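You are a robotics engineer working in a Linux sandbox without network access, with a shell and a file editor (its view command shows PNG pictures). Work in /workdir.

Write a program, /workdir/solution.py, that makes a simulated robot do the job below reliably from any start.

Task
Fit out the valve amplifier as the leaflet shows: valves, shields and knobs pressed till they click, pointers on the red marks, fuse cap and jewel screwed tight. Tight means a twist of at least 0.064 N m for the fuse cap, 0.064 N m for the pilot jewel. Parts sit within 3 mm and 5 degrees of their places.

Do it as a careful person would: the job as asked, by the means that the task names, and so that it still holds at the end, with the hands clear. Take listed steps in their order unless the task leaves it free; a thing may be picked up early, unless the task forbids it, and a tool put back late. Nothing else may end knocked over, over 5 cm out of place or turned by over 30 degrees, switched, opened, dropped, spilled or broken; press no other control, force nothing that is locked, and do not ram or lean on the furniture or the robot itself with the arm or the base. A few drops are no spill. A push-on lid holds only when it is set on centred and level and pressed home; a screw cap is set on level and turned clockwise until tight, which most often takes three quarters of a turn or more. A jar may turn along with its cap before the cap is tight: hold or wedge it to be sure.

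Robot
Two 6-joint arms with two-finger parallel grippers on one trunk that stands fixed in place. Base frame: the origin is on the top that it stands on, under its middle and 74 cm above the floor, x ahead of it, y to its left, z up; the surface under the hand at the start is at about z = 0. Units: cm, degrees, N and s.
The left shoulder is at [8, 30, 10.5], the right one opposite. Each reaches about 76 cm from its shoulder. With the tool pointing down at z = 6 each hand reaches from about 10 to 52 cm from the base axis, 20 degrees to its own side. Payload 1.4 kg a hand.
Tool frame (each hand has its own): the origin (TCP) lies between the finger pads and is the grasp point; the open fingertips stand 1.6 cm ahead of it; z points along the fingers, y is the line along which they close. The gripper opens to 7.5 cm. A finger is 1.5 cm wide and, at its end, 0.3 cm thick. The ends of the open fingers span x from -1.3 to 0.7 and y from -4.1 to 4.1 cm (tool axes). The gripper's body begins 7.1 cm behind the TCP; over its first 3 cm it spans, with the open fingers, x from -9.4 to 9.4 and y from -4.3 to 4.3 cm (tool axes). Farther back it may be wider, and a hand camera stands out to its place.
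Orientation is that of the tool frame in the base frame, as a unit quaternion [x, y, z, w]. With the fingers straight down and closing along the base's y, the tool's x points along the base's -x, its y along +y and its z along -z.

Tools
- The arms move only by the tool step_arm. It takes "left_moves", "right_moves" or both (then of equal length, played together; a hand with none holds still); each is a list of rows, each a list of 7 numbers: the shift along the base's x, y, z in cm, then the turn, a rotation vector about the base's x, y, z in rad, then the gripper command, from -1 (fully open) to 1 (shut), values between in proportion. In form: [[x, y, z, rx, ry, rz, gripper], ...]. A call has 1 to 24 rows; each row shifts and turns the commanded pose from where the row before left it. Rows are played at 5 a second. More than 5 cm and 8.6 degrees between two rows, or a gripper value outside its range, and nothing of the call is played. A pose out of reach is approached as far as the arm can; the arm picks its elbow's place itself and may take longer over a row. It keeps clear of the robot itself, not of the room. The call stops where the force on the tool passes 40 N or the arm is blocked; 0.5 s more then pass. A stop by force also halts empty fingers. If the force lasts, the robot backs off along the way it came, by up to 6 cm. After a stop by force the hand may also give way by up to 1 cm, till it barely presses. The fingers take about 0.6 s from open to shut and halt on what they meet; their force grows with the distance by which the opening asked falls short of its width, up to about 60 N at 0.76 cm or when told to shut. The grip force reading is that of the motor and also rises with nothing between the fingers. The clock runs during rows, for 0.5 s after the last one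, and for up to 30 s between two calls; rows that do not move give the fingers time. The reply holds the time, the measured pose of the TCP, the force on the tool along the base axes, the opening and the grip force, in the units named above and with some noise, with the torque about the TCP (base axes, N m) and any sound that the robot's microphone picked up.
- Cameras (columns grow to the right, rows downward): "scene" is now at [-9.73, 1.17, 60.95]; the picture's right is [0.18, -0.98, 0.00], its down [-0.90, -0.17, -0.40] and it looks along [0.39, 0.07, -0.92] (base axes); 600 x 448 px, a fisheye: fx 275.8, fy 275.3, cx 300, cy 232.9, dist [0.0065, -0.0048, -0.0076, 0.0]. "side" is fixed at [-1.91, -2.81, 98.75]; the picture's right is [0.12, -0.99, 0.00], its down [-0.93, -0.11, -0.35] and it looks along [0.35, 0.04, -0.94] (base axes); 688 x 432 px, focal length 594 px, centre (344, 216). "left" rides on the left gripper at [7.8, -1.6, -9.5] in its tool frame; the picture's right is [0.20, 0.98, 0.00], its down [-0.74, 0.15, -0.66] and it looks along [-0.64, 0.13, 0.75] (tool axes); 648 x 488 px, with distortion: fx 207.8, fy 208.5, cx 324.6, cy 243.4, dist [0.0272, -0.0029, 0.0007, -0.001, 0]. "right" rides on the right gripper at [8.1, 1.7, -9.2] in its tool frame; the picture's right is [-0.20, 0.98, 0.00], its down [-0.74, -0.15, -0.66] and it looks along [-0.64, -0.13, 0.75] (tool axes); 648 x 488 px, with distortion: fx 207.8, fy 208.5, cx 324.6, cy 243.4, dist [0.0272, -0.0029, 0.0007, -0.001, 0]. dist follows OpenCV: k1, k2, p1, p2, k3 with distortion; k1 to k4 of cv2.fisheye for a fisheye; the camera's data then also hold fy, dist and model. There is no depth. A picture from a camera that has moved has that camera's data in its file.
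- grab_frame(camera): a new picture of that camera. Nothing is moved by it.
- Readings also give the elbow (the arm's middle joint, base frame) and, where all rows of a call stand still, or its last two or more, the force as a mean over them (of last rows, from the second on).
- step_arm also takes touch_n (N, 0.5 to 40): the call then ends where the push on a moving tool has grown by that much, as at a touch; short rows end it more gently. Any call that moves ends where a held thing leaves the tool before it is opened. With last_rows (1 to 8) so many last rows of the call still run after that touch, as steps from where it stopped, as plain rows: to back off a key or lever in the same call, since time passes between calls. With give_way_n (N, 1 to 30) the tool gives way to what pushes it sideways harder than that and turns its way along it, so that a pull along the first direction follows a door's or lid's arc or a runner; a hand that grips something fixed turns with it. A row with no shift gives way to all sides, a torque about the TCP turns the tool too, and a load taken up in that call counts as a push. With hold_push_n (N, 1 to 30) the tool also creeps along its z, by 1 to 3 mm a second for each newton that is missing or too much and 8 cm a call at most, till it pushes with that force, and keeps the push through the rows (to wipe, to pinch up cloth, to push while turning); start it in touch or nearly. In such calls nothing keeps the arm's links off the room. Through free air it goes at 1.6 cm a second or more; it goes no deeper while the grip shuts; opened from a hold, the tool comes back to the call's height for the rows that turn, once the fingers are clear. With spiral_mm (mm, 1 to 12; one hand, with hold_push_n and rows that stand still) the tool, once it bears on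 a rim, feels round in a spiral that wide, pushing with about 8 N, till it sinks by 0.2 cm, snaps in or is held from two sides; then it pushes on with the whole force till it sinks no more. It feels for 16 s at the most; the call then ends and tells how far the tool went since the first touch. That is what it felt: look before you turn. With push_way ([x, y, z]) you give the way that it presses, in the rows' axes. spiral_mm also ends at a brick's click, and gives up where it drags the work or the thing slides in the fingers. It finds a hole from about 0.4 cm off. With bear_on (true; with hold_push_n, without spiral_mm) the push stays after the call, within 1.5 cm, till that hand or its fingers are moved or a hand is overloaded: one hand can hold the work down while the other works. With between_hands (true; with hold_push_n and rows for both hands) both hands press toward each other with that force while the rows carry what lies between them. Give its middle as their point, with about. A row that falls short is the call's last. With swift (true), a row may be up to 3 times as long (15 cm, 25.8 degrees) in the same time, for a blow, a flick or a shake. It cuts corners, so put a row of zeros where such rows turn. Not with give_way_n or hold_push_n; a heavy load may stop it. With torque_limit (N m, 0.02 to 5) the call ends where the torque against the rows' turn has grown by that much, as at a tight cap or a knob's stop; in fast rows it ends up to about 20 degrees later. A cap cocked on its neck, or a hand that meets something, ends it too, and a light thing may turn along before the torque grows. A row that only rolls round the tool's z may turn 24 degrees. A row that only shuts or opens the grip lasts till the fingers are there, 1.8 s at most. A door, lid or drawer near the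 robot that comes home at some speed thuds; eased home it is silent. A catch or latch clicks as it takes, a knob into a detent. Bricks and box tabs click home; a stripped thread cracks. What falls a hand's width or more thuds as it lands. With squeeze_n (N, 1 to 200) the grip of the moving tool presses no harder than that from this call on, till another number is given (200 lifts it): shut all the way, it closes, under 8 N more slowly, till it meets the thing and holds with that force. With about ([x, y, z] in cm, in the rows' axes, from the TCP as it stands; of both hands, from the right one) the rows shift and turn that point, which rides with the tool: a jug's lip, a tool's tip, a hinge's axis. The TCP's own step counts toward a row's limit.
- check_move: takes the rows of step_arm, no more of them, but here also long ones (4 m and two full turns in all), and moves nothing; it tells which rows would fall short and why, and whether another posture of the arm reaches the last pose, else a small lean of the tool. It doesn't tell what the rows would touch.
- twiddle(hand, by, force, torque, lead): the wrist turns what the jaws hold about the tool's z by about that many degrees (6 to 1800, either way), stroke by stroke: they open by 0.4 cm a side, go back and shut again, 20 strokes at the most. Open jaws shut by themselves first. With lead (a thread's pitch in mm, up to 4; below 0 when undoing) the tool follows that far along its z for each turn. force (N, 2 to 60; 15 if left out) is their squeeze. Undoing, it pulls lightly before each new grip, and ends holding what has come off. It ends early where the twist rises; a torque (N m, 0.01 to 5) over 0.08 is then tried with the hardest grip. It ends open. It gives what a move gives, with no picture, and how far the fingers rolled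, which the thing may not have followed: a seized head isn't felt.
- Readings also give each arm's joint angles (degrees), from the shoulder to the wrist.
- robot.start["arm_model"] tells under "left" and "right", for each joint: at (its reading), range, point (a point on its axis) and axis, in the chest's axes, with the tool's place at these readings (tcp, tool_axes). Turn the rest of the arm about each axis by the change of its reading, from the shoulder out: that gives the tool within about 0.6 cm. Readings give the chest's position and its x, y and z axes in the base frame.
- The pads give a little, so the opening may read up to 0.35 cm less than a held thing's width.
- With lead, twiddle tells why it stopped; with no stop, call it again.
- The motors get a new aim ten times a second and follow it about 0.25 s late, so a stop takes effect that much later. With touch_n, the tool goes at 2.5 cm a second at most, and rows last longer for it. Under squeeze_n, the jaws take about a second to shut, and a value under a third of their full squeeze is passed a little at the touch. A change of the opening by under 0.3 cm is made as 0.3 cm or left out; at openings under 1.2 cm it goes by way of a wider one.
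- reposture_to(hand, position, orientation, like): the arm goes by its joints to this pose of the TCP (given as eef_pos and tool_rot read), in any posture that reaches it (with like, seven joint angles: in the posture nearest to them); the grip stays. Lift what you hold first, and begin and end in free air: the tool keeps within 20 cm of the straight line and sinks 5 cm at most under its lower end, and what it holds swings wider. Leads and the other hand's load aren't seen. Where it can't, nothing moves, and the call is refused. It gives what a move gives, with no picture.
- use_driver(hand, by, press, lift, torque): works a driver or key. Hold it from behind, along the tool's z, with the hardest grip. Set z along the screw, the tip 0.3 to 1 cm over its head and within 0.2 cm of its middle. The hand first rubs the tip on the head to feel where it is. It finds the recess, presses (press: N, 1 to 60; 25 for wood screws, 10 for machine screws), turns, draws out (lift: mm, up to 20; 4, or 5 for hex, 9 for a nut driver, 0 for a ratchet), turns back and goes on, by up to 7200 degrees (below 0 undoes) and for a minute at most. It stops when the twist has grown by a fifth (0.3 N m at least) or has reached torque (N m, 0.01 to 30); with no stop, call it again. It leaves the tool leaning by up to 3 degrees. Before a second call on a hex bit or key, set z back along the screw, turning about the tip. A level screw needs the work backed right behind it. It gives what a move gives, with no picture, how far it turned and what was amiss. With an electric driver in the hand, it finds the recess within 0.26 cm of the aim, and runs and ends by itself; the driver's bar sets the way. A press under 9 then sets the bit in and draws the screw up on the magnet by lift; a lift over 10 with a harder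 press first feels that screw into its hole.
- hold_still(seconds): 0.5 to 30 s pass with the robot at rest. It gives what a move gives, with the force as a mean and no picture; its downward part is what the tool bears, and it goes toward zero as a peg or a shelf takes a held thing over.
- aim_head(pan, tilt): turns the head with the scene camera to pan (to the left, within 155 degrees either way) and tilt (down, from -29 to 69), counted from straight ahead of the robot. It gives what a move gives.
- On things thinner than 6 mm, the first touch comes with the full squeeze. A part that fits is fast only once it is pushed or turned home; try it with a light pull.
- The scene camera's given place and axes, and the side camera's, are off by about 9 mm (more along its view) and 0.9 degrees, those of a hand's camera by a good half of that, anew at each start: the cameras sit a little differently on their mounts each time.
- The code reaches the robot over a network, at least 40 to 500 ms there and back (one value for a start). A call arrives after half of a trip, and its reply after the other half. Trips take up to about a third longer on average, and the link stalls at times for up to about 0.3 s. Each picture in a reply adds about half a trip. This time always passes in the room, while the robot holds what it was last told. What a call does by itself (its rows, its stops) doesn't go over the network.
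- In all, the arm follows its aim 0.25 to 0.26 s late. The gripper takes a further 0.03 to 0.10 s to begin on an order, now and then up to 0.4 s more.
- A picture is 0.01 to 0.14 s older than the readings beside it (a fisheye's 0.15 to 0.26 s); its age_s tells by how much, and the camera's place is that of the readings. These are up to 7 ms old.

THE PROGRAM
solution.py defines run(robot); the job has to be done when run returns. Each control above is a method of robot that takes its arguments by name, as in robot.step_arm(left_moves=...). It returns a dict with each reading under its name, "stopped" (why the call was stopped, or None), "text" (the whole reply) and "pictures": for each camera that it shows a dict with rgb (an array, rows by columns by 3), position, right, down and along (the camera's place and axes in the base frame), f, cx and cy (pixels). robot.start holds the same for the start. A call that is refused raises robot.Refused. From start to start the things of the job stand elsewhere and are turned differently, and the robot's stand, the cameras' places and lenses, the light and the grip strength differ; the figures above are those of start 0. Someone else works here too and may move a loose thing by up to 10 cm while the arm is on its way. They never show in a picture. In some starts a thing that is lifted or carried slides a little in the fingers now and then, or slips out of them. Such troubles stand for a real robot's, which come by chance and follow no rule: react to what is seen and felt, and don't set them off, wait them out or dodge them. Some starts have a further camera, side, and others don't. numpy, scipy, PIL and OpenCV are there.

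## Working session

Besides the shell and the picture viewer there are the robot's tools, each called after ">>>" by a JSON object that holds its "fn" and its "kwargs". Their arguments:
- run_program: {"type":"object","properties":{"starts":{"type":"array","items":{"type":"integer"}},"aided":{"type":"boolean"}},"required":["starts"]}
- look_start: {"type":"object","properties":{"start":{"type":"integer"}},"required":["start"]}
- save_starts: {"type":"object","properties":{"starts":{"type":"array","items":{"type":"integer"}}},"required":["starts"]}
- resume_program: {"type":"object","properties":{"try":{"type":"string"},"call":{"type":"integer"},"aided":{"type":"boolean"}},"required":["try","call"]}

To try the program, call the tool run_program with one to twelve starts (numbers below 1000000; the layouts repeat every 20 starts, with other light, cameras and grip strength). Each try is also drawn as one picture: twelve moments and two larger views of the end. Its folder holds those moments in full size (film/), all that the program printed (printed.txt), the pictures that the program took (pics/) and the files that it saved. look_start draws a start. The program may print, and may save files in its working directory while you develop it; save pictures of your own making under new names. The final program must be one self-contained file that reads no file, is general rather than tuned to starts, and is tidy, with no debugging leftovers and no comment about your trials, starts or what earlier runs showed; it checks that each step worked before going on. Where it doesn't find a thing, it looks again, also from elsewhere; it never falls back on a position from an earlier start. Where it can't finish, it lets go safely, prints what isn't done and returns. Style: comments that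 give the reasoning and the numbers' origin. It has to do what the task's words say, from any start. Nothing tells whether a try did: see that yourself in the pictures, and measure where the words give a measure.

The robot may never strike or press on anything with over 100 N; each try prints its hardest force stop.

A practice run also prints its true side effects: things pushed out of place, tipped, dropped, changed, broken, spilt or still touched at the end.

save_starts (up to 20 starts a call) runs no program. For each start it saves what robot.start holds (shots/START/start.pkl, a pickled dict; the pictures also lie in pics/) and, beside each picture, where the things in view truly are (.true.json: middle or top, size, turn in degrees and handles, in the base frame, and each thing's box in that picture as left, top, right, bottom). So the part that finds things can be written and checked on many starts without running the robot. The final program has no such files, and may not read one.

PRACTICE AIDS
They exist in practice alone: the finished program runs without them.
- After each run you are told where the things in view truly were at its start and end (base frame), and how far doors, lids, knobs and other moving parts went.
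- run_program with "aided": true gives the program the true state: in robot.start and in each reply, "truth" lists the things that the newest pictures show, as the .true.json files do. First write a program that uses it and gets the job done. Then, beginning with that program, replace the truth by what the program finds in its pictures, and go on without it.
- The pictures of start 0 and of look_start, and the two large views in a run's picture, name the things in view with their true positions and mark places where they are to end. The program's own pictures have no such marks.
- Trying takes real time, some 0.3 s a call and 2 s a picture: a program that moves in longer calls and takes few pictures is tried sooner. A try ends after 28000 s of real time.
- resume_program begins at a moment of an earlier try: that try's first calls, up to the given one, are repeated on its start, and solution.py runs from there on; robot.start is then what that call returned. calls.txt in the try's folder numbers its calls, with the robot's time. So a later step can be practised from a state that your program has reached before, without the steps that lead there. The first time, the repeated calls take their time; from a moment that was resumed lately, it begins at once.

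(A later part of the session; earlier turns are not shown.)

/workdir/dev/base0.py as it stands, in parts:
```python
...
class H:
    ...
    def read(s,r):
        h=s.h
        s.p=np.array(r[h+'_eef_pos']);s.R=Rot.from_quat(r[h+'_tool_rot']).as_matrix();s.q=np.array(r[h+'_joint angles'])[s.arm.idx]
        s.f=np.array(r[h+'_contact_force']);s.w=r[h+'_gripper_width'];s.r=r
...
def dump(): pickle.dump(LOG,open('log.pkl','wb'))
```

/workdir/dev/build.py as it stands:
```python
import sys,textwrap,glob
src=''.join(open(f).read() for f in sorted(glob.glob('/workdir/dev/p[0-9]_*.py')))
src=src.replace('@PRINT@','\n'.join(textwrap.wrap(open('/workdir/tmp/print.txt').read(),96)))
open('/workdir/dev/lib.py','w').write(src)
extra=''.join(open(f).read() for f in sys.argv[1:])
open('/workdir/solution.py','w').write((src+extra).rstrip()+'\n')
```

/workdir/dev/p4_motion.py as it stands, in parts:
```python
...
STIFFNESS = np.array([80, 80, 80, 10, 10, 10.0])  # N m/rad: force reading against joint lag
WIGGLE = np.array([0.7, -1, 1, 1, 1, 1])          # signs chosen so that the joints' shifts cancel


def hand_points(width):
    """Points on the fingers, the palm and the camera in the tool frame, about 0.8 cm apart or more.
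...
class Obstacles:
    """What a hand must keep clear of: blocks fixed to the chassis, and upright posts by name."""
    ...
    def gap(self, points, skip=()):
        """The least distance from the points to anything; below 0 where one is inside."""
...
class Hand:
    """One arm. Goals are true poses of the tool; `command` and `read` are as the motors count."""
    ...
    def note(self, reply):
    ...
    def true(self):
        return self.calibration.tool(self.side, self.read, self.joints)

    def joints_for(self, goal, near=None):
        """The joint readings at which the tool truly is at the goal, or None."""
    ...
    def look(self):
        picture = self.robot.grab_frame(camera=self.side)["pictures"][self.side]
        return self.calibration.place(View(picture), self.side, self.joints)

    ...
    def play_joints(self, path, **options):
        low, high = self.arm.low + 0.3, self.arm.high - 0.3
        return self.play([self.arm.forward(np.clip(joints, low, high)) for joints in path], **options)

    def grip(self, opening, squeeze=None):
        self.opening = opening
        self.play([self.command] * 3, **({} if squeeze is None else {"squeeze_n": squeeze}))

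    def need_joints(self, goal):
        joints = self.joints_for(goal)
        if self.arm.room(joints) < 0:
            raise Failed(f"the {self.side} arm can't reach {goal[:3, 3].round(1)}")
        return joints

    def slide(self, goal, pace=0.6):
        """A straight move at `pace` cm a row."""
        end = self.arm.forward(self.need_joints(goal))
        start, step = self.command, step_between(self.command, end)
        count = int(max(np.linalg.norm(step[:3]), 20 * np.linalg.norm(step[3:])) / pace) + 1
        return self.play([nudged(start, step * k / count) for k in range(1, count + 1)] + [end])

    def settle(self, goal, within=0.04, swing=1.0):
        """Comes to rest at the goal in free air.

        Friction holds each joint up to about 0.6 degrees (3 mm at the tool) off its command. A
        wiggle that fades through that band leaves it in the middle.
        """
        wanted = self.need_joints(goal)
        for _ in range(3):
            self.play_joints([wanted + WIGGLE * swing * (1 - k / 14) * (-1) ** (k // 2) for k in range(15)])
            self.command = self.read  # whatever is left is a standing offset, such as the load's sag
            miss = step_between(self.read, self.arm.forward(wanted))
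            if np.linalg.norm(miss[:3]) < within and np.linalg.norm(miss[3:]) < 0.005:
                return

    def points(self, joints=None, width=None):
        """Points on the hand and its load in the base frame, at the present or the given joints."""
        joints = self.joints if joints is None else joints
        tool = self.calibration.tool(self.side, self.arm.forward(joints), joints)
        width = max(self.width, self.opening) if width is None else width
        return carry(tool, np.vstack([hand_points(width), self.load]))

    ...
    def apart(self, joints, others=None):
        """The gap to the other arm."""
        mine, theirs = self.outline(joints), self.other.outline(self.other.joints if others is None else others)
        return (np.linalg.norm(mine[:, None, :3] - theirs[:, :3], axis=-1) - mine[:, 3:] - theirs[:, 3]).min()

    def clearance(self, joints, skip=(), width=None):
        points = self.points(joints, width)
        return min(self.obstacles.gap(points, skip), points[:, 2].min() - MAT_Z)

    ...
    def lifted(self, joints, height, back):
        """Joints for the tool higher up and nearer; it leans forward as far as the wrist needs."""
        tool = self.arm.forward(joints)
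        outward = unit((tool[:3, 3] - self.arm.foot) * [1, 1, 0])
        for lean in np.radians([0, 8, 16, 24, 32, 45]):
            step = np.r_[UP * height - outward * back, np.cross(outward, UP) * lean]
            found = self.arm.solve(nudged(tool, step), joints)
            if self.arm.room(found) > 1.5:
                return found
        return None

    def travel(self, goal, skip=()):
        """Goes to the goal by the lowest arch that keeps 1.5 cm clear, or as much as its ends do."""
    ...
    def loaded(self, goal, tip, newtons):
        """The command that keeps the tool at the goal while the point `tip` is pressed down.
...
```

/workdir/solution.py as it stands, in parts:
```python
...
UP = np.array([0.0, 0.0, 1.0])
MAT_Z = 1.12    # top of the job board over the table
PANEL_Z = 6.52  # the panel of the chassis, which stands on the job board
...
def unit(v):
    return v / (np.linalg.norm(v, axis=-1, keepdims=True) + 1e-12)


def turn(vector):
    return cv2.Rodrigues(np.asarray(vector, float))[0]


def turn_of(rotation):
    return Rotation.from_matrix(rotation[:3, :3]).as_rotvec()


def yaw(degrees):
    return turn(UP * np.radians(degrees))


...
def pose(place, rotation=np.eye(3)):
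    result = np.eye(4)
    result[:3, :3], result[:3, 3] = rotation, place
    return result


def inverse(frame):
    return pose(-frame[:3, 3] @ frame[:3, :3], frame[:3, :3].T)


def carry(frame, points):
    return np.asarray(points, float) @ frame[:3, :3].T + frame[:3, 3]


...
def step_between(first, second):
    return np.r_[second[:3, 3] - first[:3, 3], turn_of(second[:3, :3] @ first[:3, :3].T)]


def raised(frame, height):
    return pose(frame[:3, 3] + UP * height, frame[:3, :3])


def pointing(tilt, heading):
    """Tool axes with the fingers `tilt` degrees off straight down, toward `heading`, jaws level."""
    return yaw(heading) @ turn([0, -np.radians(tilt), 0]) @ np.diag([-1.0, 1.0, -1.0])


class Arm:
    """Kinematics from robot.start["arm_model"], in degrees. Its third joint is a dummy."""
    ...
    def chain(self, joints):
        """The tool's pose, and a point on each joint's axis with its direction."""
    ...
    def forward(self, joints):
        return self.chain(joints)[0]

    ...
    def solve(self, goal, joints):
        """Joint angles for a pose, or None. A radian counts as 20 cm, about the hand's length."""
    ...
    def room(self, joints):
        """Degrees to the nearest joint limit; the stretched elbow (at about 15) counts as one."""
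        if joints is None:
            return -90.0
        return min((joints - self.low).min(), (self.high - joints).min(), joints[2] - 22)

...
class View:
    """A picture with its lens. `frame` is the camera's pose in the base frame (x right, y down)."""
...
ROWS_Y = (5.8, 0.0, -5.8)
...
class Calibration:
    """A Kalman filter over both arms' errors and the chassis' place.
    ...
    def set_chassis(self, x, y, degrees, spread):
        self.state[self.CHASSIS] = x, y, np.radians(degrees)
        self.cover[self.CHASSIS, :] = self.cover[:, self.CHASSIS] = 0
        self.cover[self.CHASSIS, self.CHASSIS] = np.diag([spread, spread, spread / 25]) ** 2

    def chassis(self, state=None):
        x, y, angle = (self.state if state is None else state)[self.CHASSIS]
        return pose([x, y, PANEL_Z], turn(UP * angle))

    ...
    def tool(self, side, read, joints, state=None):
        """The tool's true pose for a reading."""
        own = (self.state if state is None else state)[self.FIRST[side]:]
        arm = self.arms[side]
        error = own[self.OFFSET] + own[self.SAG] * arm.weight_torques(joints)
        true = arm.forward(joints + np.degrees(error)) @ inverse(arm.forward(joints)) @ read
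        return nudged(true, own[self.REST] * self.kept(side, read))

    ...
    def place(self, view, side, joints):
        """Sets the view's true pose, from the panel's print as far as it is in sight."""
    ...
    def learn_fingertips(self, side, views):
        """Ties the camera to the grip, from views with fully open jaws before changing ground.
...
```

View /workdir/tmp/b.png

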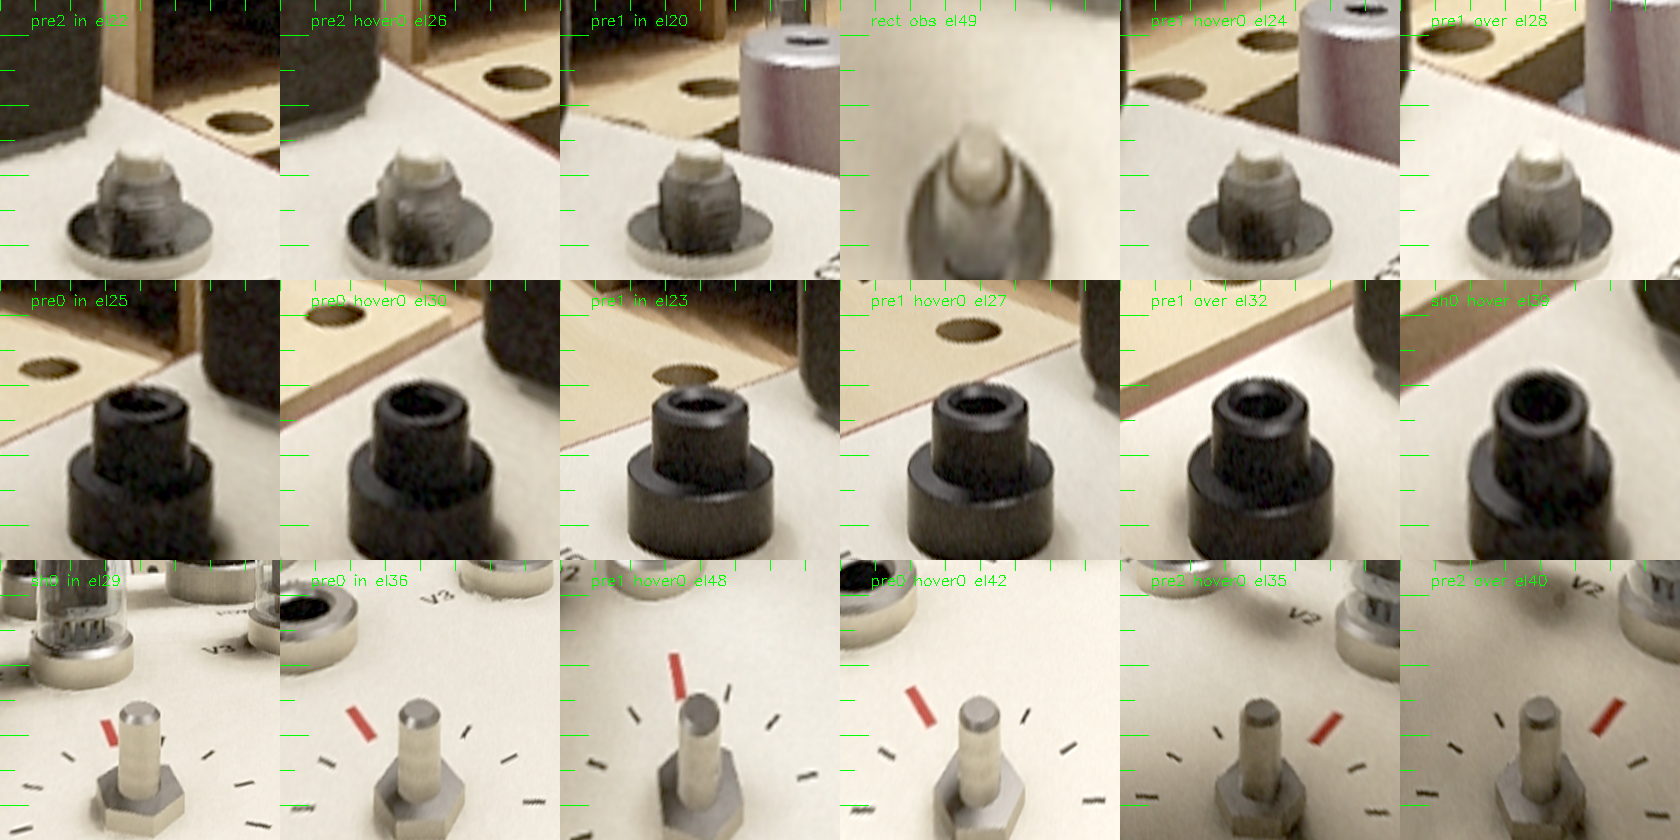

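```bash
cd /workdir
python3 - <<'E'
import re
s=open('/workdir/dev/p4_motion.py').read()
a=s.index('    def settle(');b=s.index('    def points(')
s=s[:a]+'''    def creep(self, goal, within=0.03):
        """Takes up what the joints lag behind the goal after a move toward it."""
        wanted = self.need_joints(goal)
        for _ in range(3):
            miss = step_between(self.read, self.arm.forward(wanted))
            self.command = self.read  # the lag stays in the robot's own command from here on
            if np.linalg.norm(miss[:3]) < within and np.linalg.norm(miss[3:]) < 0.004:
                return
            self.play_joints([wanted] * 2)

    def settle(self, goal):
        """Comes to rest at the goal in free air, ready to go on straight down.

        Friction holds each joint about half a degree (3 mm at the tool) behind its command, and
        turning back costs twice that. So each joint comes in the way that it will go on, stops
        short, and is then led on by what is missing.
        """
        wanted = self.need_joints(goal)
        way = wanted - self.need_joints(raised(goal, 1.0))
        sense = np.where(way < 0, -1, 1)
        back, short = sense * np.maximum(np.abs(way), 1.8), sense * 0.3
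        self.play_joints([wanted - back] * 2 + list(wanted - np.linspace(back, short, 4)[1:]) + [wanted - short])
        self.creep(goal)

'''+s[b:]
s=s.replace('''WIGGLE = np.array([0.7, -1, 1, 1, 1, 1])          # signs chosen so that the joints' shifts cancel
''','')
s=s.replace('''        outward = unit((tool[:3, 3] - self.arm.foot) * [1, 1, 0])
''','''        out = (tool[:3, 3] - self.arm.foot) * [1, 1, 0]
        outward = unit(out)
        back = min(back, np.linalg.norm(out) - 22)  # any nearer, the camera meets the shoulder
''')
open('/workdir/dev/p4_motion.py','w').write(s)
E
cat > dev/s5.py <<'E'


import pickle
np.set_printoptions(precision=2,suppress=True,linewidth=200)
OUT=open('out.txt','w');LOG=[]
def P(*a): print(*a,file=OUT,flush=True)
NOM={'rectifier valve':[(2,24.5)],'power valve':[(8.5,24.5),(8.5,31)],'mains fuse':[(2,31)],'fuse cap':[(-5.7,30)],'pilot jewel':[(-5.7,23.5)],
 'preamp valve':[(9,-23.5-5*k) for k in range(3)],'valve shield':[(1.5,-21.5-6.2*k) for k in range(3)],'pointer knob':[(-5.5,-21.1),(-5.5,-27.6),(-5.5,-33.5)]}
DIM={'rectifier valve':(1.65,7.8,1.7),'power valve':(1.65,9.2,1.7),'mains fuse':(.3,3.2,1.12),'fuse cap':(1.05,2.7,1.12),'pilot jewel':(1.05,1.9,1.12),'preamp valve':(1.05,5.3,1.12),'valve shield':(1.5,5.85,1.12),'pointer knob':(1.15,2.2,1.12)}
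def true_chassis(truth):
    t=truth[0];c=np.array(t['centre'][:2]);a=t['yaw']+90;num=den=0
    for t in truth[1:]:
        if t['name'] not in NOM or 'valve' not in t['name']: continue
        p=(np.array(t['centre'][:2])-c)@yaw(a)[:2,:2];n=min(map(np.array,NOM[t['name']]),key=lambda n:np.linalg.norm(n-p))
        num+=n[0]*p[1]-n[1]*p[0];den+=n@n
    return pose([*c,PANEL_Z],yaw(a+np.degrees(num/den)))
class J: pass
def setup(robot):
    st=robot.start
    arms={h:Arm(st,h) for h in('left','right')}
    seats={h:inverse(pose(st[h+'_eef_pos'],Rotation.from_quat(st[h+'_tool_rot']).as_matrix()))@View(st['pictures'][h]).given for h in arms}
    C=Calibration(arms,seats);t=st['truth'][0];C.set_chassis(*t['centre'][:2],t['yaw']+90,.5);J.T=true_chassis(st['truth'])
    O=Obstacles(C);H={h:Hand(robot,h,C,O) for h in arms};H['left'].other=H['right'];H['right'].other=H['left']
    J.C,J.O,J.H=C,O,H
    for n in NOM:
        for k,p in enumerate(NOM[n]): q=carry(C.chassis(),[*p,0]);O.posts[n,k]=(q[0],q[1],DIM[n][0]+(.7 if 'knob' in n else 0),DIM[n][1]+DIM[n][2])
    for h,s in(('left',1),('right',-1)):
        V=[]
        for p,t,a in (([-2,9,8.5],8,0),([-2,4,8],10,-60),([-2,4,8],10,35),([-5,2,7],28,-25),([-1,2,6],15,-20)):
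            H[h].travel(C.chassis()@pose([p[0],s*p[1],p[2]],pointing(t,s*a)));V.append(H[h].look())
        P(h,[v.marks for v in V],C.learn_fingertips(h,V))
        H[h].travel(C.chassis()@pose([-4,s*22,8.5],pointing(25,0)))
def shot(hand,tag,holder=None,**k):
    holder=holder or hand
    r=hand.robot.grab_frame(camera=hand.side);v=J.C.place(View(r['pictures'][hand.side]),hand.side,hand.joints)
    LOG.append(dict(tag=tag,h=hand.side,pic=r['pictures'][hand.side],frame=v.frame,chassis=v.chassis,marks=v.marks,tool=hand.true(),other=hand.other.true(),w=hand.width,wo=hand.other.width,truth=r.get('truth'),T=J.T,**k));return r.get('truth')
def local(truth,name,near):
    c=[(carry(inverse(J.T),t['centre']),t) for t in truth if t['name']==name]
    if not c: return None
    p,t=min(c,key=lambda c:np.linalg.norm(c[0][:2]-near[:2]));return p.round(2),t['yaw']+90-np.degrees(turn_of(J.T)[2]).round(1),t['tilt']
def extra(h): return [l for l in h.reply['text'].splitlines() if not l.startswith(('left_','right_','clock','chest','head','left joints','right joints'))]
def choose(hand,point,tilt,width,skip,drop,heads=None):
    best=(-9,None,None);rad=np.degrees(np.arctan2(*(point-hand.arm.foot)[1::-1]))
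    for a in (rad+np.arange(-60,61,10) if heads is None else heads):
        G=pose(point,pointing(tilt,a));qs=[hand.joints_for(raised(G,d)) for d in drop];room=min(hand.arm.room(q) for q in qs)
        if room<3: continue
        sc=min(1.2,min(J.O.gap(carry(raised(G,d),hand_points(width)),skip) for d in drop))+min(room,15)/30-abs(a-rad)/150
        if sc>best[0]: best=(sc,G,a)
    return best
def watch(obs,target,holder_joints,heading):
    s=1 if obs.side=='right' else -1
    for D in (20,23,26,30):
      for h in (12,14,16):
        A=s*np.clip(s*heading+90,35,70);R=pointing(30,A-s*40)
        cam=target*[1,1,0]+UP*(PANEL_Z+h)-yaw(A)[:,0]*D
        G=pose(cam-R@J.C.seats[obs.side][:3,3],R);q=obs.joints_for(G)
        if obs.arm.room(q)>2 and obs.clearance(q,width=1.5)>1.5 and obs.apart(q,holder_joints)>2.5:
            P('watch',D,h,A);obs.opening=1.5;obs.travel(G);return
    P('no watch')
def settle(hand,G):
    t=hand.reply['clock'];hand.settle(G);P('  settled',step_between(G,hand.true())[:3],(hand.need_joints(G)-hand.joints),round(hand.reply['clock']-t,1))
def pick(hand,key,foot,R,g,w,sq):
    """foot in the chassis frame; g: height of the fingertips' middle over the foot"""
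    n=f'{key[0]}{key[1]}';r,l,_=DIM[key[0]]
    G=lambda:pose(carry(J.C.chassis(),foot)+UP*g-R[:,2]*1.1,R)
    hand.grip(w);up=l-g+1.5;hand.travel(raised(G(),up),[key]);tr=shot(hand,n+' pre',foot=foot);P('truth',local(tr,key[0],foot))
    settle(hand,raised(G(),up-.5));shot(hand,n+' pre2',foot=foot);hand.slide(G());hand.creep(G());P('at',step_between(G(),hand.true()));shot(hand,n+' at',foot=foot)
    hand.grip(0,sq);P('width',hand.width,extra(hand));tr=shot(hand,n+' shut',foot=foot);P('truth',local(tr,key[0],foot))
    held=inverse(hand.true())@J.C.chassis()@pose(foot);held[1,3]=0;P('held',held[:3,3])
    hand.slide(raised(G(),3));J.O.posts.pop(key,None);shot(hand,n+' up',held=held)
    hand.load=carry(held,[[r*np.cos(k),r*np.sin(k),z] for k in range(6) for z in(0,l/2,l)])
    return held
def goal_for(held,R,seat):
    def goal(z):
        up=R@held[:3,2];Rz=turn(np.cross(up,UP))@R
        return pose(carry(J.C.chassis(),[*seat,z])-Rz@held[:3,3],Rz)
    return goal
def tip(hand,held,seat): return carry(inverse(J.C.chassis()),(hand.true()@held)[:3,3])-[*seat,0]
def hover(hand,name,n,held,goal,seat,enter,heading):
    watch(hand.other,carry(J.C.chassis(),[*seat,0]),hand.need_joints(goal(enter+.4)),heading)
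    hand.travel(goal(enter+1.5));shot(hand,n+' over',held=held);shot(hand.other,n+' over obs',held=held)
    settle(hand,goal(enter+.4));shot(hand,n+' hover0',held=held)
    for k in range(2):
        if np.linalg.norm(tip(hand,held,seat)[:2])<.06: break
        settle(hand,goal(enter+.4));shot(hand,n+' hover',held=held)
    tr=shot(hand.other,n+' hover obs',held=held);P('hover tip',tip(hand,held,seat),'truth',local(tr,name,np.array(seat)),'apart',hand.apart(hand.joints))
def press(hand,held,goal,seat,fs):
    f0=0;hand.heard=''
    for f in fs:
        G=goal(tip(hand,held,seat)[2]);hand.play_joints([hand.loaded(G,(G@held)[:3,3],x) for x in np.linspace(f0,f,3)[1:]]);f0=f
        P(f,tip(hand,held,seat),hand.force,hand.width,extra(hand))
        if hand.reply['stopped'] or 'heard' in hand.heard: break
    return f0
def unload(hand,held,goal,seat,f0):
    G=goal(tip(hand,held,seat)[2]);hand.play_joints([hand.loaded(G,(G@held)[:3,3],x) for x in np.linspace(f0,0,4)[1:]]);return G
def release(hand,name,n,G,w,seat):
    hand.grip(w);hand.load=np.zeros((0,3));hand.slide(raised(G,3));shot(hand.other,n+' in obs');tr=shot(hand,n+' in');P('END',local(tr,name,np.array(seat)),extra(hand))
def arc(hand,point,w):
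    ok=[]
    rad=np.degrees(np.arctan2(*(point-hand.arm.foot)[1::-1]));A=rad+np.arange(-120,121,5)
    for a in A:
        G=pose(point,pointing(0,a));q0=hand.joints.copy();q0[5]=0
        ok.append(hand.arm.room(hand.joints_for(G,q0))>3 and J.O.gap(carry(G,hand_points(w)[hand_points(w)[:,2]<1]))>.5)
    P('arc',round(rad),''.join('#' if o else '.' for o in ok))
    runs=[list(g) for k,g in itertools.groupby(range(len(A)),lambda i:ok[i]) if k];r=max(runs,key=len)
    if len(r)>19: r=sorted(sorted(r,key=lambda i:abs(A[i]-rad))[:19])
    return A[r[-1]],A[r[0]]
def screw(hand,key,foot,seat,g,enter,rest,mode):
    name=key[0];n=name+'0';w=3.3;C=J.C
    a=choose(hand,carry(C.chassis(),foot)+UP*(g+1.1),0,w,[key],(0,3));P('==',name,a[0],a[2])
    hi,lo=arc(hand,carry(C.chassis(),[*seat,rest+g+1.1]),w);P(hi,lo)
    held=pick(hand,key,foot,a[1][:3,:3],g,w,20)
    goal=goal_for(held,pointing(0,hi),seat);hover(hand,name,n,held,goal,seat,enter,hi if hand.side=='left' else 30)
    z=enter
    while z>rest-.4:
        z-=.3;hand.slide(goal(z),.3);P('down',round(z,2),tip(hand,held,seat),hand.force,extra(hand))
    tr=shot(hand.other,n+' set obs',held=held);P('set',local(tr,name,np.array(seat)))
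    base=hand.arm.solve(hand.command,hand.joints);s=np.sign(hand.arm.chain(base)[2][5]@-UP)
    if mode==0:
        for k in range(4):
            hand.note(hand.robot.twiddle(hand=hand.side,by=180,force=15,torque=.1,lead=1.5));P('twiddle',hand.joints,hand.width,extra(hand));hand.command=hand.read;hand.opening=hand.width
            tr=shot(hand.other,n+' tw obs');P(local(tr,name,np.array(seat)))
    else:
        e=np.eye(6)[5]*s;span=hi-lo;done=False
        for k in range(9):
            for a0 in np.arange(0,span-1,15):
                a1=min(a0+15,span);hand.play_joints([base+e*x for x in np.linspace(a0,a1,3)[1:]],**({'torque_limit':.1} if mode==2 else {}))
                lag=s*((base+e*a1)[5]-hand.joints[5]);mz=hand.reply[hand.side+'_moment'][2]
                P('stroke',k,a1,'lag %.2f'%lag,'mz',mz,'z %.2f'%tip(hand,held,seat)[2],hand.force,hand.width,extra(hand))
                if k==0 and a0==0: lag0=lag
                if lag-lag0>1.2 or hand.reply['stopped']: done=True;break
            tr=shot(hand.other,n+' stroke obs');P(local(tr,name,np.array(seat)))
            if done: break
            hand.grip(w);hand.play_joints([base+e*x for x in np.linspace(span,0,6)[1:]]);hand.grip(0,20)
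    release(hand,name,n,hand.true(),w,seat)
    q=carry(C.chassis(),[*seat,0]);J.O.posts[key]=(q[0],q[1],1.05,PANEL_Z+rest+DIM[name][1])
def run(robot):
  try:
    setup(robot);C,O,H=J.C,J.O,J.H;L,Rt=H['left'],H['right']
    mode=int(abs(robot.start['truth'][0]['centre'][0]*10))%3;P('mode',mode)
    for k,y in enumerate(ROWS_Y):
        q=carry(C.chassis(),[4.8,y,0]);O.posts['o',k]=(q[0],q[1],1.65,PANEL_Z+(7.9 if k==0 else 9.3))
        q=carry(C.chassis(),[-.4,y,0]);O.posts['s',k]=(q[0],q[1],1.5,PANEL_Z+5.85)
        q=carry(C.chassis(),[-5.3,y,0]);O.posts['shaft',k]=(q[0],q[1],.5,PANEL_Z+1.35)
    z0=MAT_Z-PANEL_Z
    # fuse
    key=('mains fuse',0);foot=np.array([2,31,z0]);seat=(-2.2,12.2);g=2.85
    a=choose(L,carry(C.chassis(),foot)+UP*(g+1),20,2.2,[key],(0,3));b=choose(L,carry(C.chassis(),[*seat,g+1]),20,2.2,[key],(0,3));P('== fuse',a[0],a[2],b[0],b[2])
    held=pick(L,key,foot,a[1][:3,:3],g,2.2,15);goal=goal_for(held,b[1][:3,:3],seat);hover(L,key[0],'mains fuse0',held,goal,seat,1.7,b[2])
    for z in (1.4,1.0,.6,.2,-.2):
        L.slide(goal(z),.3);tr=shot(L.other,'mains fuse0 down obs',held=held);P('down',z,tip(L,held,seat),L.force,local(tr,key[0],np.array(seat)),extra(L))
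    release(L,key[0],'mains fuse0',goal(0),2.2,seat)
    screw(L,('fuse cap',0),np.array([-5.7,30,z0]),seat,2.0,3.2,1.0,mode)
    # jewel to the panel
    key=('pilot jewel',0);foot=np.array([-5.7,23.5,z0]);spot=(-6.3,-9.8);g=.85
    Rt.travel(C.chassis()@pose([-4,-27,8.5],pointing(25,0)))
    opts=[(choose(L,carry(C.chassis(),foot)+UP*(g+1),t,3.5,[key],(0,3)),choose(L,carry(C.chassis(),[*spot,g+1]),t,3.5,[key],(0,3)),t) for t in range(15,50,5)]
    a,b,t=max(opts,key=lambda o:min(o[0][0],o[1][0])-o[2]/80);P('== jewel over',t,a[0],a[2],b[0],b[2])
    held=pick(L,key,foot,a[1][:3,:3],g,3.5,20);goal=goal_for(held,b[1][:3,:3],spot);hover(L,key[0],'pilot jewel9',held,goal,spot,0,b[2])
    L.slide(goal(-.1),.2);release(L,key[0],'pilot jewel9',goal(0),3.5,spot)
    L.travel(C.chassis()@pose([-4,14,8.5],pointing(25,0)))
    tr=shot(Rt,'pilot jewel9 look');p=local(tr,key[0],np.array(spot))[0]
    screw(Rt,key,np.array([p[0],p[1],0]),(-2.2,-12.2),g,1.4,.5,mode)
    for k,(p,yw) in enumerate(zip(NOM['pointer knob'],(35,-50,15))):
        key=('pointer knob',k);n=f'pointer knob{k}';foot=np.array([*p,z0]);seat=(-5.3,ROWS_Y[k]);g=.9;w=3.8;cy=np.degrees(turn_of(C.chassis())[2])
        O.posts.pop(('shaft',k));L.travel(C.chassis()@pose([-4,24,8.5],pointing(25,0)))
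        opts=[(choose(Rt,carry(C.chassis(),foot)+UP*(g+1),t,w,[key],(0,3),[cy+yw+d]),choose(Rt,carry(C.chassis(),[*seat,g+1.2]),t,w,[key],(0,3),[cy+d+(12 if k==1 else 0)]),t,d) for t in range(20,50,5) for d in(-20,-10,0,10,20)]
        a,b,t,d=max(opts,key=lambda o:min(o[0][0],o[1][0])-o[2]/80-abs(o[3])/60);P('== knob',t,d,a[0],a[2],b[0],b[2])
        held=pick(Rt,key,foot,a[1][:3,:3],g,w,50);goal=goal_for(held,b[1][:3,:3],seat);hover(Rt,key[0],n,held,goal,seat,1.35,b[2])
        Rt.slide(goal(.2),.3);P('down',tip(Rt,held,seat),Rt.force,extra(Rt))
        f=press(Rt,held,goal,seat,range(4,37,4));G=unload(Rt,held,goal,seat,f)
        if k==1:
            tr=shot(L,n+' pressed obs');P('pressed',local(tr,key[0],np.array(seat)))
            c=carry(C.chassis(),[*seat,0])
            for da in (-4,-8,-12):
                G2=pose(c)@pose([0,0,0],yaw(da))@pose(-c)@G;Rt.slide(G2,.3);tr=shot(L,n+' turned obs');P('turned',da,local(tr,key[0],np.array(seat)),Rt.reply['right_moment'],extra(Rt))
            G=G2
        release(Rt,key[0],n,G,w,seat);q=carry(C.chassis(),[*seat,0]);O.posts[key]=(q[0],q[1],1.3,PANEL_Z+2.5)
    Rt.travel(C.chassis()@pose([-4,-22,8.5],pointing(25,0)))
  finally: pickle.dump(LOG,open('log.pkl','wb'))
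E
python3 dev/build.py dev/s5.py && python3 -c "
import pickle,json
for s in range(20):
    t=json.load(open(f'shots/{s}/pics/000_scene.true.json'))['things'][0];print(s,t['centre'],t['yaw'],int(abs(t['centre'][0]*10))%3)
"; python3 -m pyflakes solution.py 2>&1 | head
```

```text
0 [33.3, 2.1, 6.4] -91.0 0
1 [32.6, 1.5, 6.4] -89.0 2
2 [33.0, 1.6, 6.4] -90.0 0
3 [32.5, 2.0, 6.4] -90.0 1
4 [32.5, 2.0, 6.4] -90.0 1
5 [27.5, -2.6, 6.4] -91.0 2
6 [32.5, 2.0, 6.4] -90.0 1
7 [28.2, 1.7, 6.4] -92.0 0
8 [27.5, -3.0, 6.4] -90.0 2
9 [32.5, 7.0, 6.4] -90.0 1
10 [32.5, -3.0, 6.4] -90.0 1
11 [33.3, 1.5, 6.4] -89.0 0
12 [32.8, 5.4, 6.4] -89.0 1
13 [32.5, 2.0, 6.4] -90.0 1
14 [32.6, 2.5, 6.4] -90.0 2
15 [32.5, 2.0, 6.4] -90.0 1
16 [32.5, 2.0, 6.4] -90.0 1
17 [32.6, 1.8, 6.4] -90.0 2
18 [32.5, 2.0, 6.4] -90.0 1
19 [32.9, 1.1, 6.4] -89.0 2
python3.13: No module named pyflakes
```

>>> {"fn": "run_program", "kwargs": {"starts": [7,9,5], "aided": true}}

```text
start 7: the program crashed; ended at 337 s after 192 calls; force stops 0; side effects: va jewel is still touched; picture: runs/008_start7/film.png
truly, at the start (base frame, cm): amplifier chassis middle [28.2, 1.7, 6.4], turned -92.0 degrees; mains fuse middle [31.2, 32.7, 2.7], turned -92.0 degrees; rectifier valve middle [31.0, 26.2, 5.6], turned -92.0 degrees; power valve middle [37.7, 32.4, 6.3], turned -92.0 degrees; power valve middle [37.5, 25.9, 6.3], turned -92.0 degrees; preamp valve middle [36.4, -22.0, 3.8], turned -92.0 degrees; preamp valve middle [36.2, -27.0, 3.8], turned -92.0 degrees; preamp valve middle [36.1, -32.0, 3.8], turned -92.0 degrees; valve shield middle [29.0, -19.8, 4.0], turned -92.0 degrees; valve shield middle [28.8, -26.0, 4.0], turned -92.0 degrees; valve shield middle [28.6, -32.2, 4.0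], turned -92.0 degrees; fuse cap middle [23.5, 31.9, 2.5], turned -92.0 degrees; pilot jewel middle [23.3, 25.4, 2.1], turned -92.0 degrees; pointer knob middle [22.0, -19.1, 2.2], turned -57.0 degrees; pointer knob middle [21.7, -25.6, 2.2], turned -142.0 degrees; pointer knob middle [21.6, -31.6, 2.2], turned -77.0 degrees
truly, at the end (base frame, cm): amplifier chassis middle [28.2, 1.7, 6.4], turned -92.0 degrees; rectifier valve middle [31.0, 26.2, 5.6], turned -92.0 degrees; power valve middle [37.7, 32.4, 6.3], turned -91.0 degrees; power valve middle [37.5, 25.9, 6.3], turned -92.0 degrees; preamp valve middle [36.4, -22.1, 3.8], turned -92.0 degrees; preamp valve middle [36.3, -27.0, 3.8], turned -92.0 degrees; preamp valve middle [36.1, -32.0, 3.8], turned -92.0 degrees; valve shield middle [29.0, -19.8, 4.0], turned -92.0 degrees; valve shield middle [28.8, -26.0, 4.0], turned -92.0 degrees; valve shield middle [28.6, -32.2, 4.0], turned -92.0 degrees; fuse cap middle [28.8, 14.9, 7.9], turned 117.0 degrees; pilot jewel middle [21.3, -7.6, 9.8], turned -115.0 degrees; pointer knob middle [22.0, -19.1, 2.2], turned -57.0 degrees; pointer knob middle [21.7, -25.6, 2.2], turned -142.0 degrees; pointer knob middle [21.6, -31.6, 2.2], turned -77.0 degrees; amplifier job board middle [29.7, 1.7, 1.5], turned -92.0 degrees
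Traceback (most recent call last):
  File "solution.py", line 858, in run
    screw(Rt,key,np.array([p[0],p[1],0]),(-2.2,-12.2),g,1.4,.5,mode)
    ~~~~~^^^^^^^^^^^^^^^^^^^^^^^^^^^^^^^^^^^^^^^^^^^^^^^^^^^^^^^^^^^
  File "solution.py", line 808, in screw
    goal=goal_for(held,pointing(0,hi),seat);hover(hand,name,n,held,goal,seat,enter,hi if hand.side=='left' else 30)
                                            ~~~~~^^^^^^^^^^^^^^^^^^^^^^^^^^^^^^^^^^^^^^^^^^^^^^^^^^^^^^^^^^^^^^^^^^
  File "solution.py", line 775, in hover
    watch(hand.other,carry(J.C.chassis(),[*seat,0]),hand.need_joints(goal(enter+.4)),heading)
    ~~~~~^^^^^^^^^^^^^^^^^^^^^^^^^^^^^^^^^^^^^^^^^^^^^^^^^^^^^^^^^^^^^^^^^^^^^^^^^^^^^^^^^^^^
  File "solution.py", line 753, in watch
    P('watch',D,h,A);obs.opening=1.5;obs.travel(G);return
                                     ~~~~~~~~~~^^^
  File "solution.py", line 683, in travel
    raise Failed(f"the {self.side} arm was stopped on its way: {self.reply['stopped']}")
<run_path>.Failed: the left arm was stopped on its way: None

start 9: the program crashed; ended at 32 s after 15 calls; force stops 0; side effects: none; picture: runs/008_start9/film.png
truly, at the start (base frame, cm): amplifier chassis middle [32.5, 7.0, 6.4], turned -90.0 degrees; mains fuse middle [34.5, 38.0, 2.7], turned -90.0 degrees; rectifier valve middle [34.5, 31.5, 5.6], turned -90.0 degrees; power valve middle [41.0, 38.0, 6.3], turned -90.0 degrees; power valve middle [41.0, 31.5, 6.3], turned -90.0 degrees; preamp valve middle [41.5, -16.5, 3.8], turned -90.0 degrees; preamp valve middle [41.5, -21.5, 3.8], turned -90.0 degrees; preamp valve middle [41.5, -26.5, 3.8], turned -90.0 degrees; valve shield middle [34.0, -14.5, 4.0], turned -90.0 degrees; valve shield middle [34.0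, -20.7, 4.0], turned -90.0 degrees; valve shield middle [34.0, -26.9, 4.0], turned -90.0 degrees; fuse cap middle [26.8, 37.0, 2.5], turned -90.0 degrees; pilot jewel middle [26.8, 30.5, 2.1], turned -90.0 degrees; pointer knob middle [27.0, -14.1, 2.2], turned -55.0 degrees; pointer knob middle [26.9, -20.6, 2.2], turned -140.0 degrees; pointer knob middle [27.0, -26.5, 2.2], turned -75.0 degrees
truly, at the end (base frame, cm): amplifier chassis middle [32.5, 7.0, 6.4], turned -90.0 degrees; rectifier valve middle [34.5, 31.5, 5.6], turned -90.0 degrees; power valve middle [41.0, 38.0, 6.3], turned -90.0 degrees; power valve middle [41.0, 31.5, 6.3], turned -90.0 degrees; preamp valve middle [41.5, -16.5, 3.8], turned -90.0 degrees; preamp valve middle [41.5, -21.5, 3.8], turned -90.0 degrees; preamp valve middle [41.5, -26.5, 3.8], turned -90.0 degrees; valve shield middle [34.0, -14.5, 4.0], turned -90.0 degrees; valve shield middle [34.0, -20.7, 4.0], turned -90.0 degrees; valve shield middle [34.0, -26.9, 4.0], turned -90.0 degrees; fuse cap middle [26.8, 37.0, 2.5], turned -90.0 degrees; pilot jewel middle [26.8, 30.5, 2.1], turned -90.0 degrees; pointer knob middle [27.0, -14.1, 2.2], turned -55.0 degrees; pointer knob middle [26.9, -20.6, 2.2], turned -140.0 degrees; pointer knob middle [27.0, -26.5, 2.2], turned -75.0 degrees; amplifier job board middle [34.0, 7.0, 1.5], turned -90.0 degrees
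Traceback (most recent call last):
  File "solution.py", line 834, in run
    setup(robot);C,O,H=J.C,J.O,J.H;L,Rt=H['left'],H['right']
    ~~~~~^^^^^^^
  File "solution.py", line 725, in setup
    H[h].travel(C.chassis()@pose([p[0],s*p[1],p[2]],pointing(t,s*a)));V.append(H[h].look())
    ~~~~~~~~~~~^^^^^^^^^^^^^^^^^^^^^^^^^^^^^^^^^^^^^^^^^^^^^^^^^^^^^^
  File "solution.py", line 653, in travel
    start, end = self.joints, self.need_joints(goal)
                              ~~~~~~~~~~~~~~~~^^^^^^
  File "solution.py", line 572, in need_joints
    raise Failed(f"the {self.side} arm can't reach {goal[:3, 3].round(1)}")
<run_path>.Failed: the right arm can't reach [29.5  3.3 14.5]

start 5: the program crashed; ended at 333 s after 230 calls; force stops 0; side effects: none; picture: runs/008_start5/film.png
truly, at the start (base frame, cm): amplifier chassis middle [27.5, -2.6, 6.4], turned -91.0 degrees; mains fuse middle [30.2, 28.3, 2.7], turned -91.0 degrees; rectifier valve middle [30.1, 21.8, 5.6], turned -91.0 degrees; power valve middle [36.7, 28.1, 6.3], turned -91.0 degrees; power valve middle [36.6, 21.6, 6.3], turned -91.0 degrees; preamp valve middle [35.9, -26.4, 3.8], turned -91.0 degrees; preamp valve middle [35.8, -31.4, 3.8], turned -91.0 degrees; preamp valve middle [35.6, -36.4, 3.8], turned -91.0 degrees; valve shield middle [28.4, -24.2, 4.0], turned -91.0 degrees; valve shield middle [28.3, -30.4, 4.0], turned -91.0 degrees; valve shield middle [28.1, -36.6, 4.0], turned -91.0 degrees; fuse cap middle [22.5, 27.5, 2.5], turned -91.0 degrees; pilot jewel middle [22.3, 21.0, 2.1], turned -91.0 degrees; pointer knob middle [21.4, -23.6, 2.2], turned -56.0 degrees; pointer knob middle [21.2, -30.1, 2.2], turned -141.0 degrees; pointer knob middle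 [21.2, -36.0, 2.2], turned -76.0 degrees
truly, at the end (base frame, cm): amplifier chassis middle [27.5, -2.7, 6.4], turned -91.0 degrees; rectifier valve middle [30.1, 21.8, 5.6], turned -91.0 degrees; power valve middle [36.8, 28.1, 6.3], turned -91.0 degrees; power valve middle [36.6, 21.6, 6.3], turned -91.0 degrees; preamp valve middle [35.9, -26.4, 3.8], turned -91.0 degrees; preamp valve middle [35.8, -31.4, 3.8], turned -91.0 degrees; preamp valve middle [35.7, -36.4, 3.8], turned -91.0 degrees; valve shield middle [28.5, -24.2, 4.0], turned -91.0 degrees; valve shield middle [28.3, -30.4, 4.0], turned -91.0 degrees; valve shield middle [28.2, -36.6, 4.0], turned -91.0 degrees; fuse cap middle [25.6, 9.6, 8.9], turned 93.0 degrees; pilot jewel middle [22.4, 21.0, 2.1], turned -91.0 degrees; pointer knob middle [21.5, -23.6, 2.2], turned -56.0 degrees; pointer knob middle [21.3, -30.1, 2.2], turned -141.0 degrees; pointer knob middle [21.2, -36.1, 2.2], turned -76.0 degrees; amplifier job board middle [29.0, -2.7, 1.5], turned -91.0 degrees
Traceback (most recent call last):
  File "solution.py", line 858, in run
    screw(Rt,key,np.array([p[0],p[1],0]),(-2.2,-12.2),g,1.4,.5,mode)
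    ~~~~~^^^^^^^^^^^^^^^^^^^^^^^^^^^^^^^^^^^^^^^^^^^^^^^^^^^^^^^^^^^
  File "solution.py", line 807, in screw
    held=pick(hand,key,foot,a[1][:3,:3],g,w,20)
                            ~~~~^^^^^^^
TypeError: 'NoneType' object is not subscriptable
```

```bash
cd /workdir; cat runs/008_start7/out.txt | cut -c1-330
```

```text
left [44, 42, 41, 47, 48] True
right [48, 47, 42, 39, 47] True
mode 0
== fuse 1.3328561852947687 36.28209705198897 1.7 -39.70791800100626
truth (array([ 1.99, 31.08, -3.82]), np.float64(-0.10000000000000009), 0)
  settled [-0.01 -0.12 -0.15] [ 0.11 -0.18 -0.19  0.19  0.52 -0.14] 7.0
at [-0.08  0.07 -0.12  0.    0.01 -0.01]
width 0.55 []
truth (array([ 2.09, 30.98, -3.82]), np.float64(-5.1), 0)
held [0.93 0.   3.64]
watch 23 12 50.29208199899374
  settled [ 0.02 -0.04 -0.01] [ 0.16  0.08 -0.1   0.2   0.34  0.16] 7.9
  settled [-0.01 -0.03 -0.04] [-0.06  0.07 -0.16  0.19  0.01 -0.  ] 7.1
  settled [-0.02  0.07  0.02] [ 0.14  0.23 -0.13 -0.    0.1   0.18] 6.9
hover tip [-0.07 -0.01  2.16] truth (array([-1.99, 12.04,  3.68]), np.float64(-81.1), 1) apart 4.357253911696155
down 1.4 [ 0.02 -0.01  1.8 ] [ 0.9 -1.7  6.1] (array([-1.99, 12.04,  3.38]), np.float64(-81.1), 1) []
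down 1.0 [ 0.02 -0.04  1.78] [-0.3 -0.2  7.7] (array([-1.99, 12.04,  3.38]), np.float64(-81.1), 1) []
down 0.6 [ 0.05 -0.05  1.73] [-0.9  0.6  9.9] (array([-1.99, 12.04,  3.38]), np.float64(-81.1), 1) []
down 0.2 [ 0.32 -0.24  1.69] [-1.4 -0.4 11.5] (array([-1.79, 11.95,  3.38]), np.float64(-82.1), 4) []
down -0.2 [ 0.64 -0.51  1.63] [-0.7 -0.2 10.4] (array([-1.69, 11.85,  3.38]), np.float64(-81.1), 11) []
END (array([-0.14, 10.3 ,  0.28]), np.float64(-45.1), 90) []
== fuse cap 1.7 6.682713117512676
arc -40 ##########..######...........##########.#########
-114.56752923552196 -159.56752923552196
truth (array([-5.68, 30.03, -4.02]), np.float64(-0.10000000000000009), 0)
  settled [0.06 0.04 0.11] [-0.23  0.09  0.21 -0.12 -0.39 -0.22] 7.0
at [ 0.03  0.05 -0.1   0.    0.   -0.  ]
width 2.01 []
truth (array([-5.57, 29.53, -4.02]), np.float64(-2.1), 0)
held [0.   0.   3.02]
watch 26 16 35.0
  settled [-0.09  0.06 -0.07] [ 0.04  0.32 -0.45  0.25  0.14 -0.13] 7.7
  settled [ 0.06  0.   -0.05] [ 0.11  0.01 -0.12  0.19  0.03  0.22] 7.0
  settled [0.06 0.01 0.1 ] [ 0.11  0.43 -0.14  0.27 -0.01  0.1 ] 7.1
hover tip [ 0.04 -0.04  3.69] truth (array([-2.  , 12.34,  5.08]), np.float64(235.9), 1) apart 2.893796773521098
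down 2.9 [ 0.1  -0.09  3.23] [ 0.5 -1.4  1.8] []
down 2.6 [ 0.11 -0.06  3.05] [-0.2 -1.2  1.2] []
down 2.3 [ 0.15 -0.09  2.77] [-0.4 -1.1  2.3] []
down 2.0 [ 0.08 -0.08  2.39] [ 0.1 -0.2  0. ] []
down 1.7 [ 0.08 -0.06  2.14] [ 1.7 -2.   1. ] []
down 1.4 [ 0.08 -0.02  1.79] [ 1.1 -0.9  0.5] []
down 1.1 [ 0.09 -0.01  1.74] [ 0.2 -1.5  4.1] []
down 0.8 [ 0.07 -0.08  1.7 ] [ 1.4 -3.   7.1] []
down 0.5 [ 0.1  -0.02  1.69] [ 0.  -1.2  8.2] []
set (array([-1.9 , 12.34,  3.18]), np.float64(235.9), 2)
twiddle [ 49.73  -6.74 113.49  68.44  89.43 -90.58] 0.0 ['fingers rolled: 0.0', 'strokes: 0', 'stopped: the grip shut on nothing']
(array([ 0.17, 13.21,  1.38]), np.float64(208.9), 108)
twiddle [ 49.71  -6.76 113.53  68.42  89.43 -90.6 ] 0.0 ['fingers rolled: 0.0', 'strokes: 0', 'stopped: the jaws are shut, and hold nothing']
(array([ 0.17, 13.21,  1.38]), np.float64(208.9), 108)
twiddle [ 49.73  -6.77 113.57  68.4   89.43 -90.58] 0.0 ['fingers rolled: 0.0', 'strokes: 0', 'stopped: the jaws are shut, and hold nothing']
(array([ 0.17, 13.21,  1.38]), np.float64(208.9), 108)
twiddle [ 49.73  -6.77 113.57  68.4   89.43 -90.58] 0.0 ['fingers rolled: 0.0', 'strokes: 0', 'stopped: the jaws are shut, and hold nothing']
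(array([ 0.17, 13.21,  1.38]), np.float64(208.9), 108)
END (array([ 0.17, 13.21,  1.38]), np.float64(208.9), 108) []
== jewel over 15 1.5 -45.8198982325042 0.6104043941105992 -68.62979603232434
truth (array([-5.67, 23.53, -4.42]), np.float64(-0.10000000000000009), 0)
  settled [-0.17 -0.07 -0.13] [-0.31 -0.14 -0.2  -0.03  0.01 -0.32] 6.9
at [-0.02 -0.05 -0.05 -0.    0.01  0.  ]
width 1.97 []
truth (array([-5.67, 23.53, -4.42]), np.float64(-0.10000000000000009), 0)
held [0.21 0.   1.9 ]
no watch
  settled [ 0.07  0.12 -0.37] [ 0.09 -0.18 -0.57  0.38 -0.14  0.14] 7.6
  settled [-0.13 -0.08 -0.25] [-0.21 -0.26 -0.17  0.26 -0.03 -0.15] 7.0
hover tip [-0.02  0.03  0.14] truth (array([-6.4 , -9.41,  1.18]), np.float64(-22.1), 1) apart 1.2990054538214366
END (array([-6.5 , -9.42,  0.98]), np.float64(-22.1), 0) []
== pilot jewel 0.7166666666666663 77.25493048522168
arc 46 #......................................##########
166.40600235946198 121.40600235946197
truth (array([-6.5 , -9.42,  0.98]), np.float64(-22.1), 0)
  settled [-0.02 -0.13 -0.08] [ 0.06 -0.11 -0.13 -0.14 -0.07 -0.09] 6.9
at [-0.01 -0.04 -0.14 -0.   -0.   -0.  ]
width 1.98 []
truth (array([-6.5 , -9.42,  0.98]), np.float64(-23.1), 0)
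held [0.01 0.   1.81]
watch 26 12 -60
```

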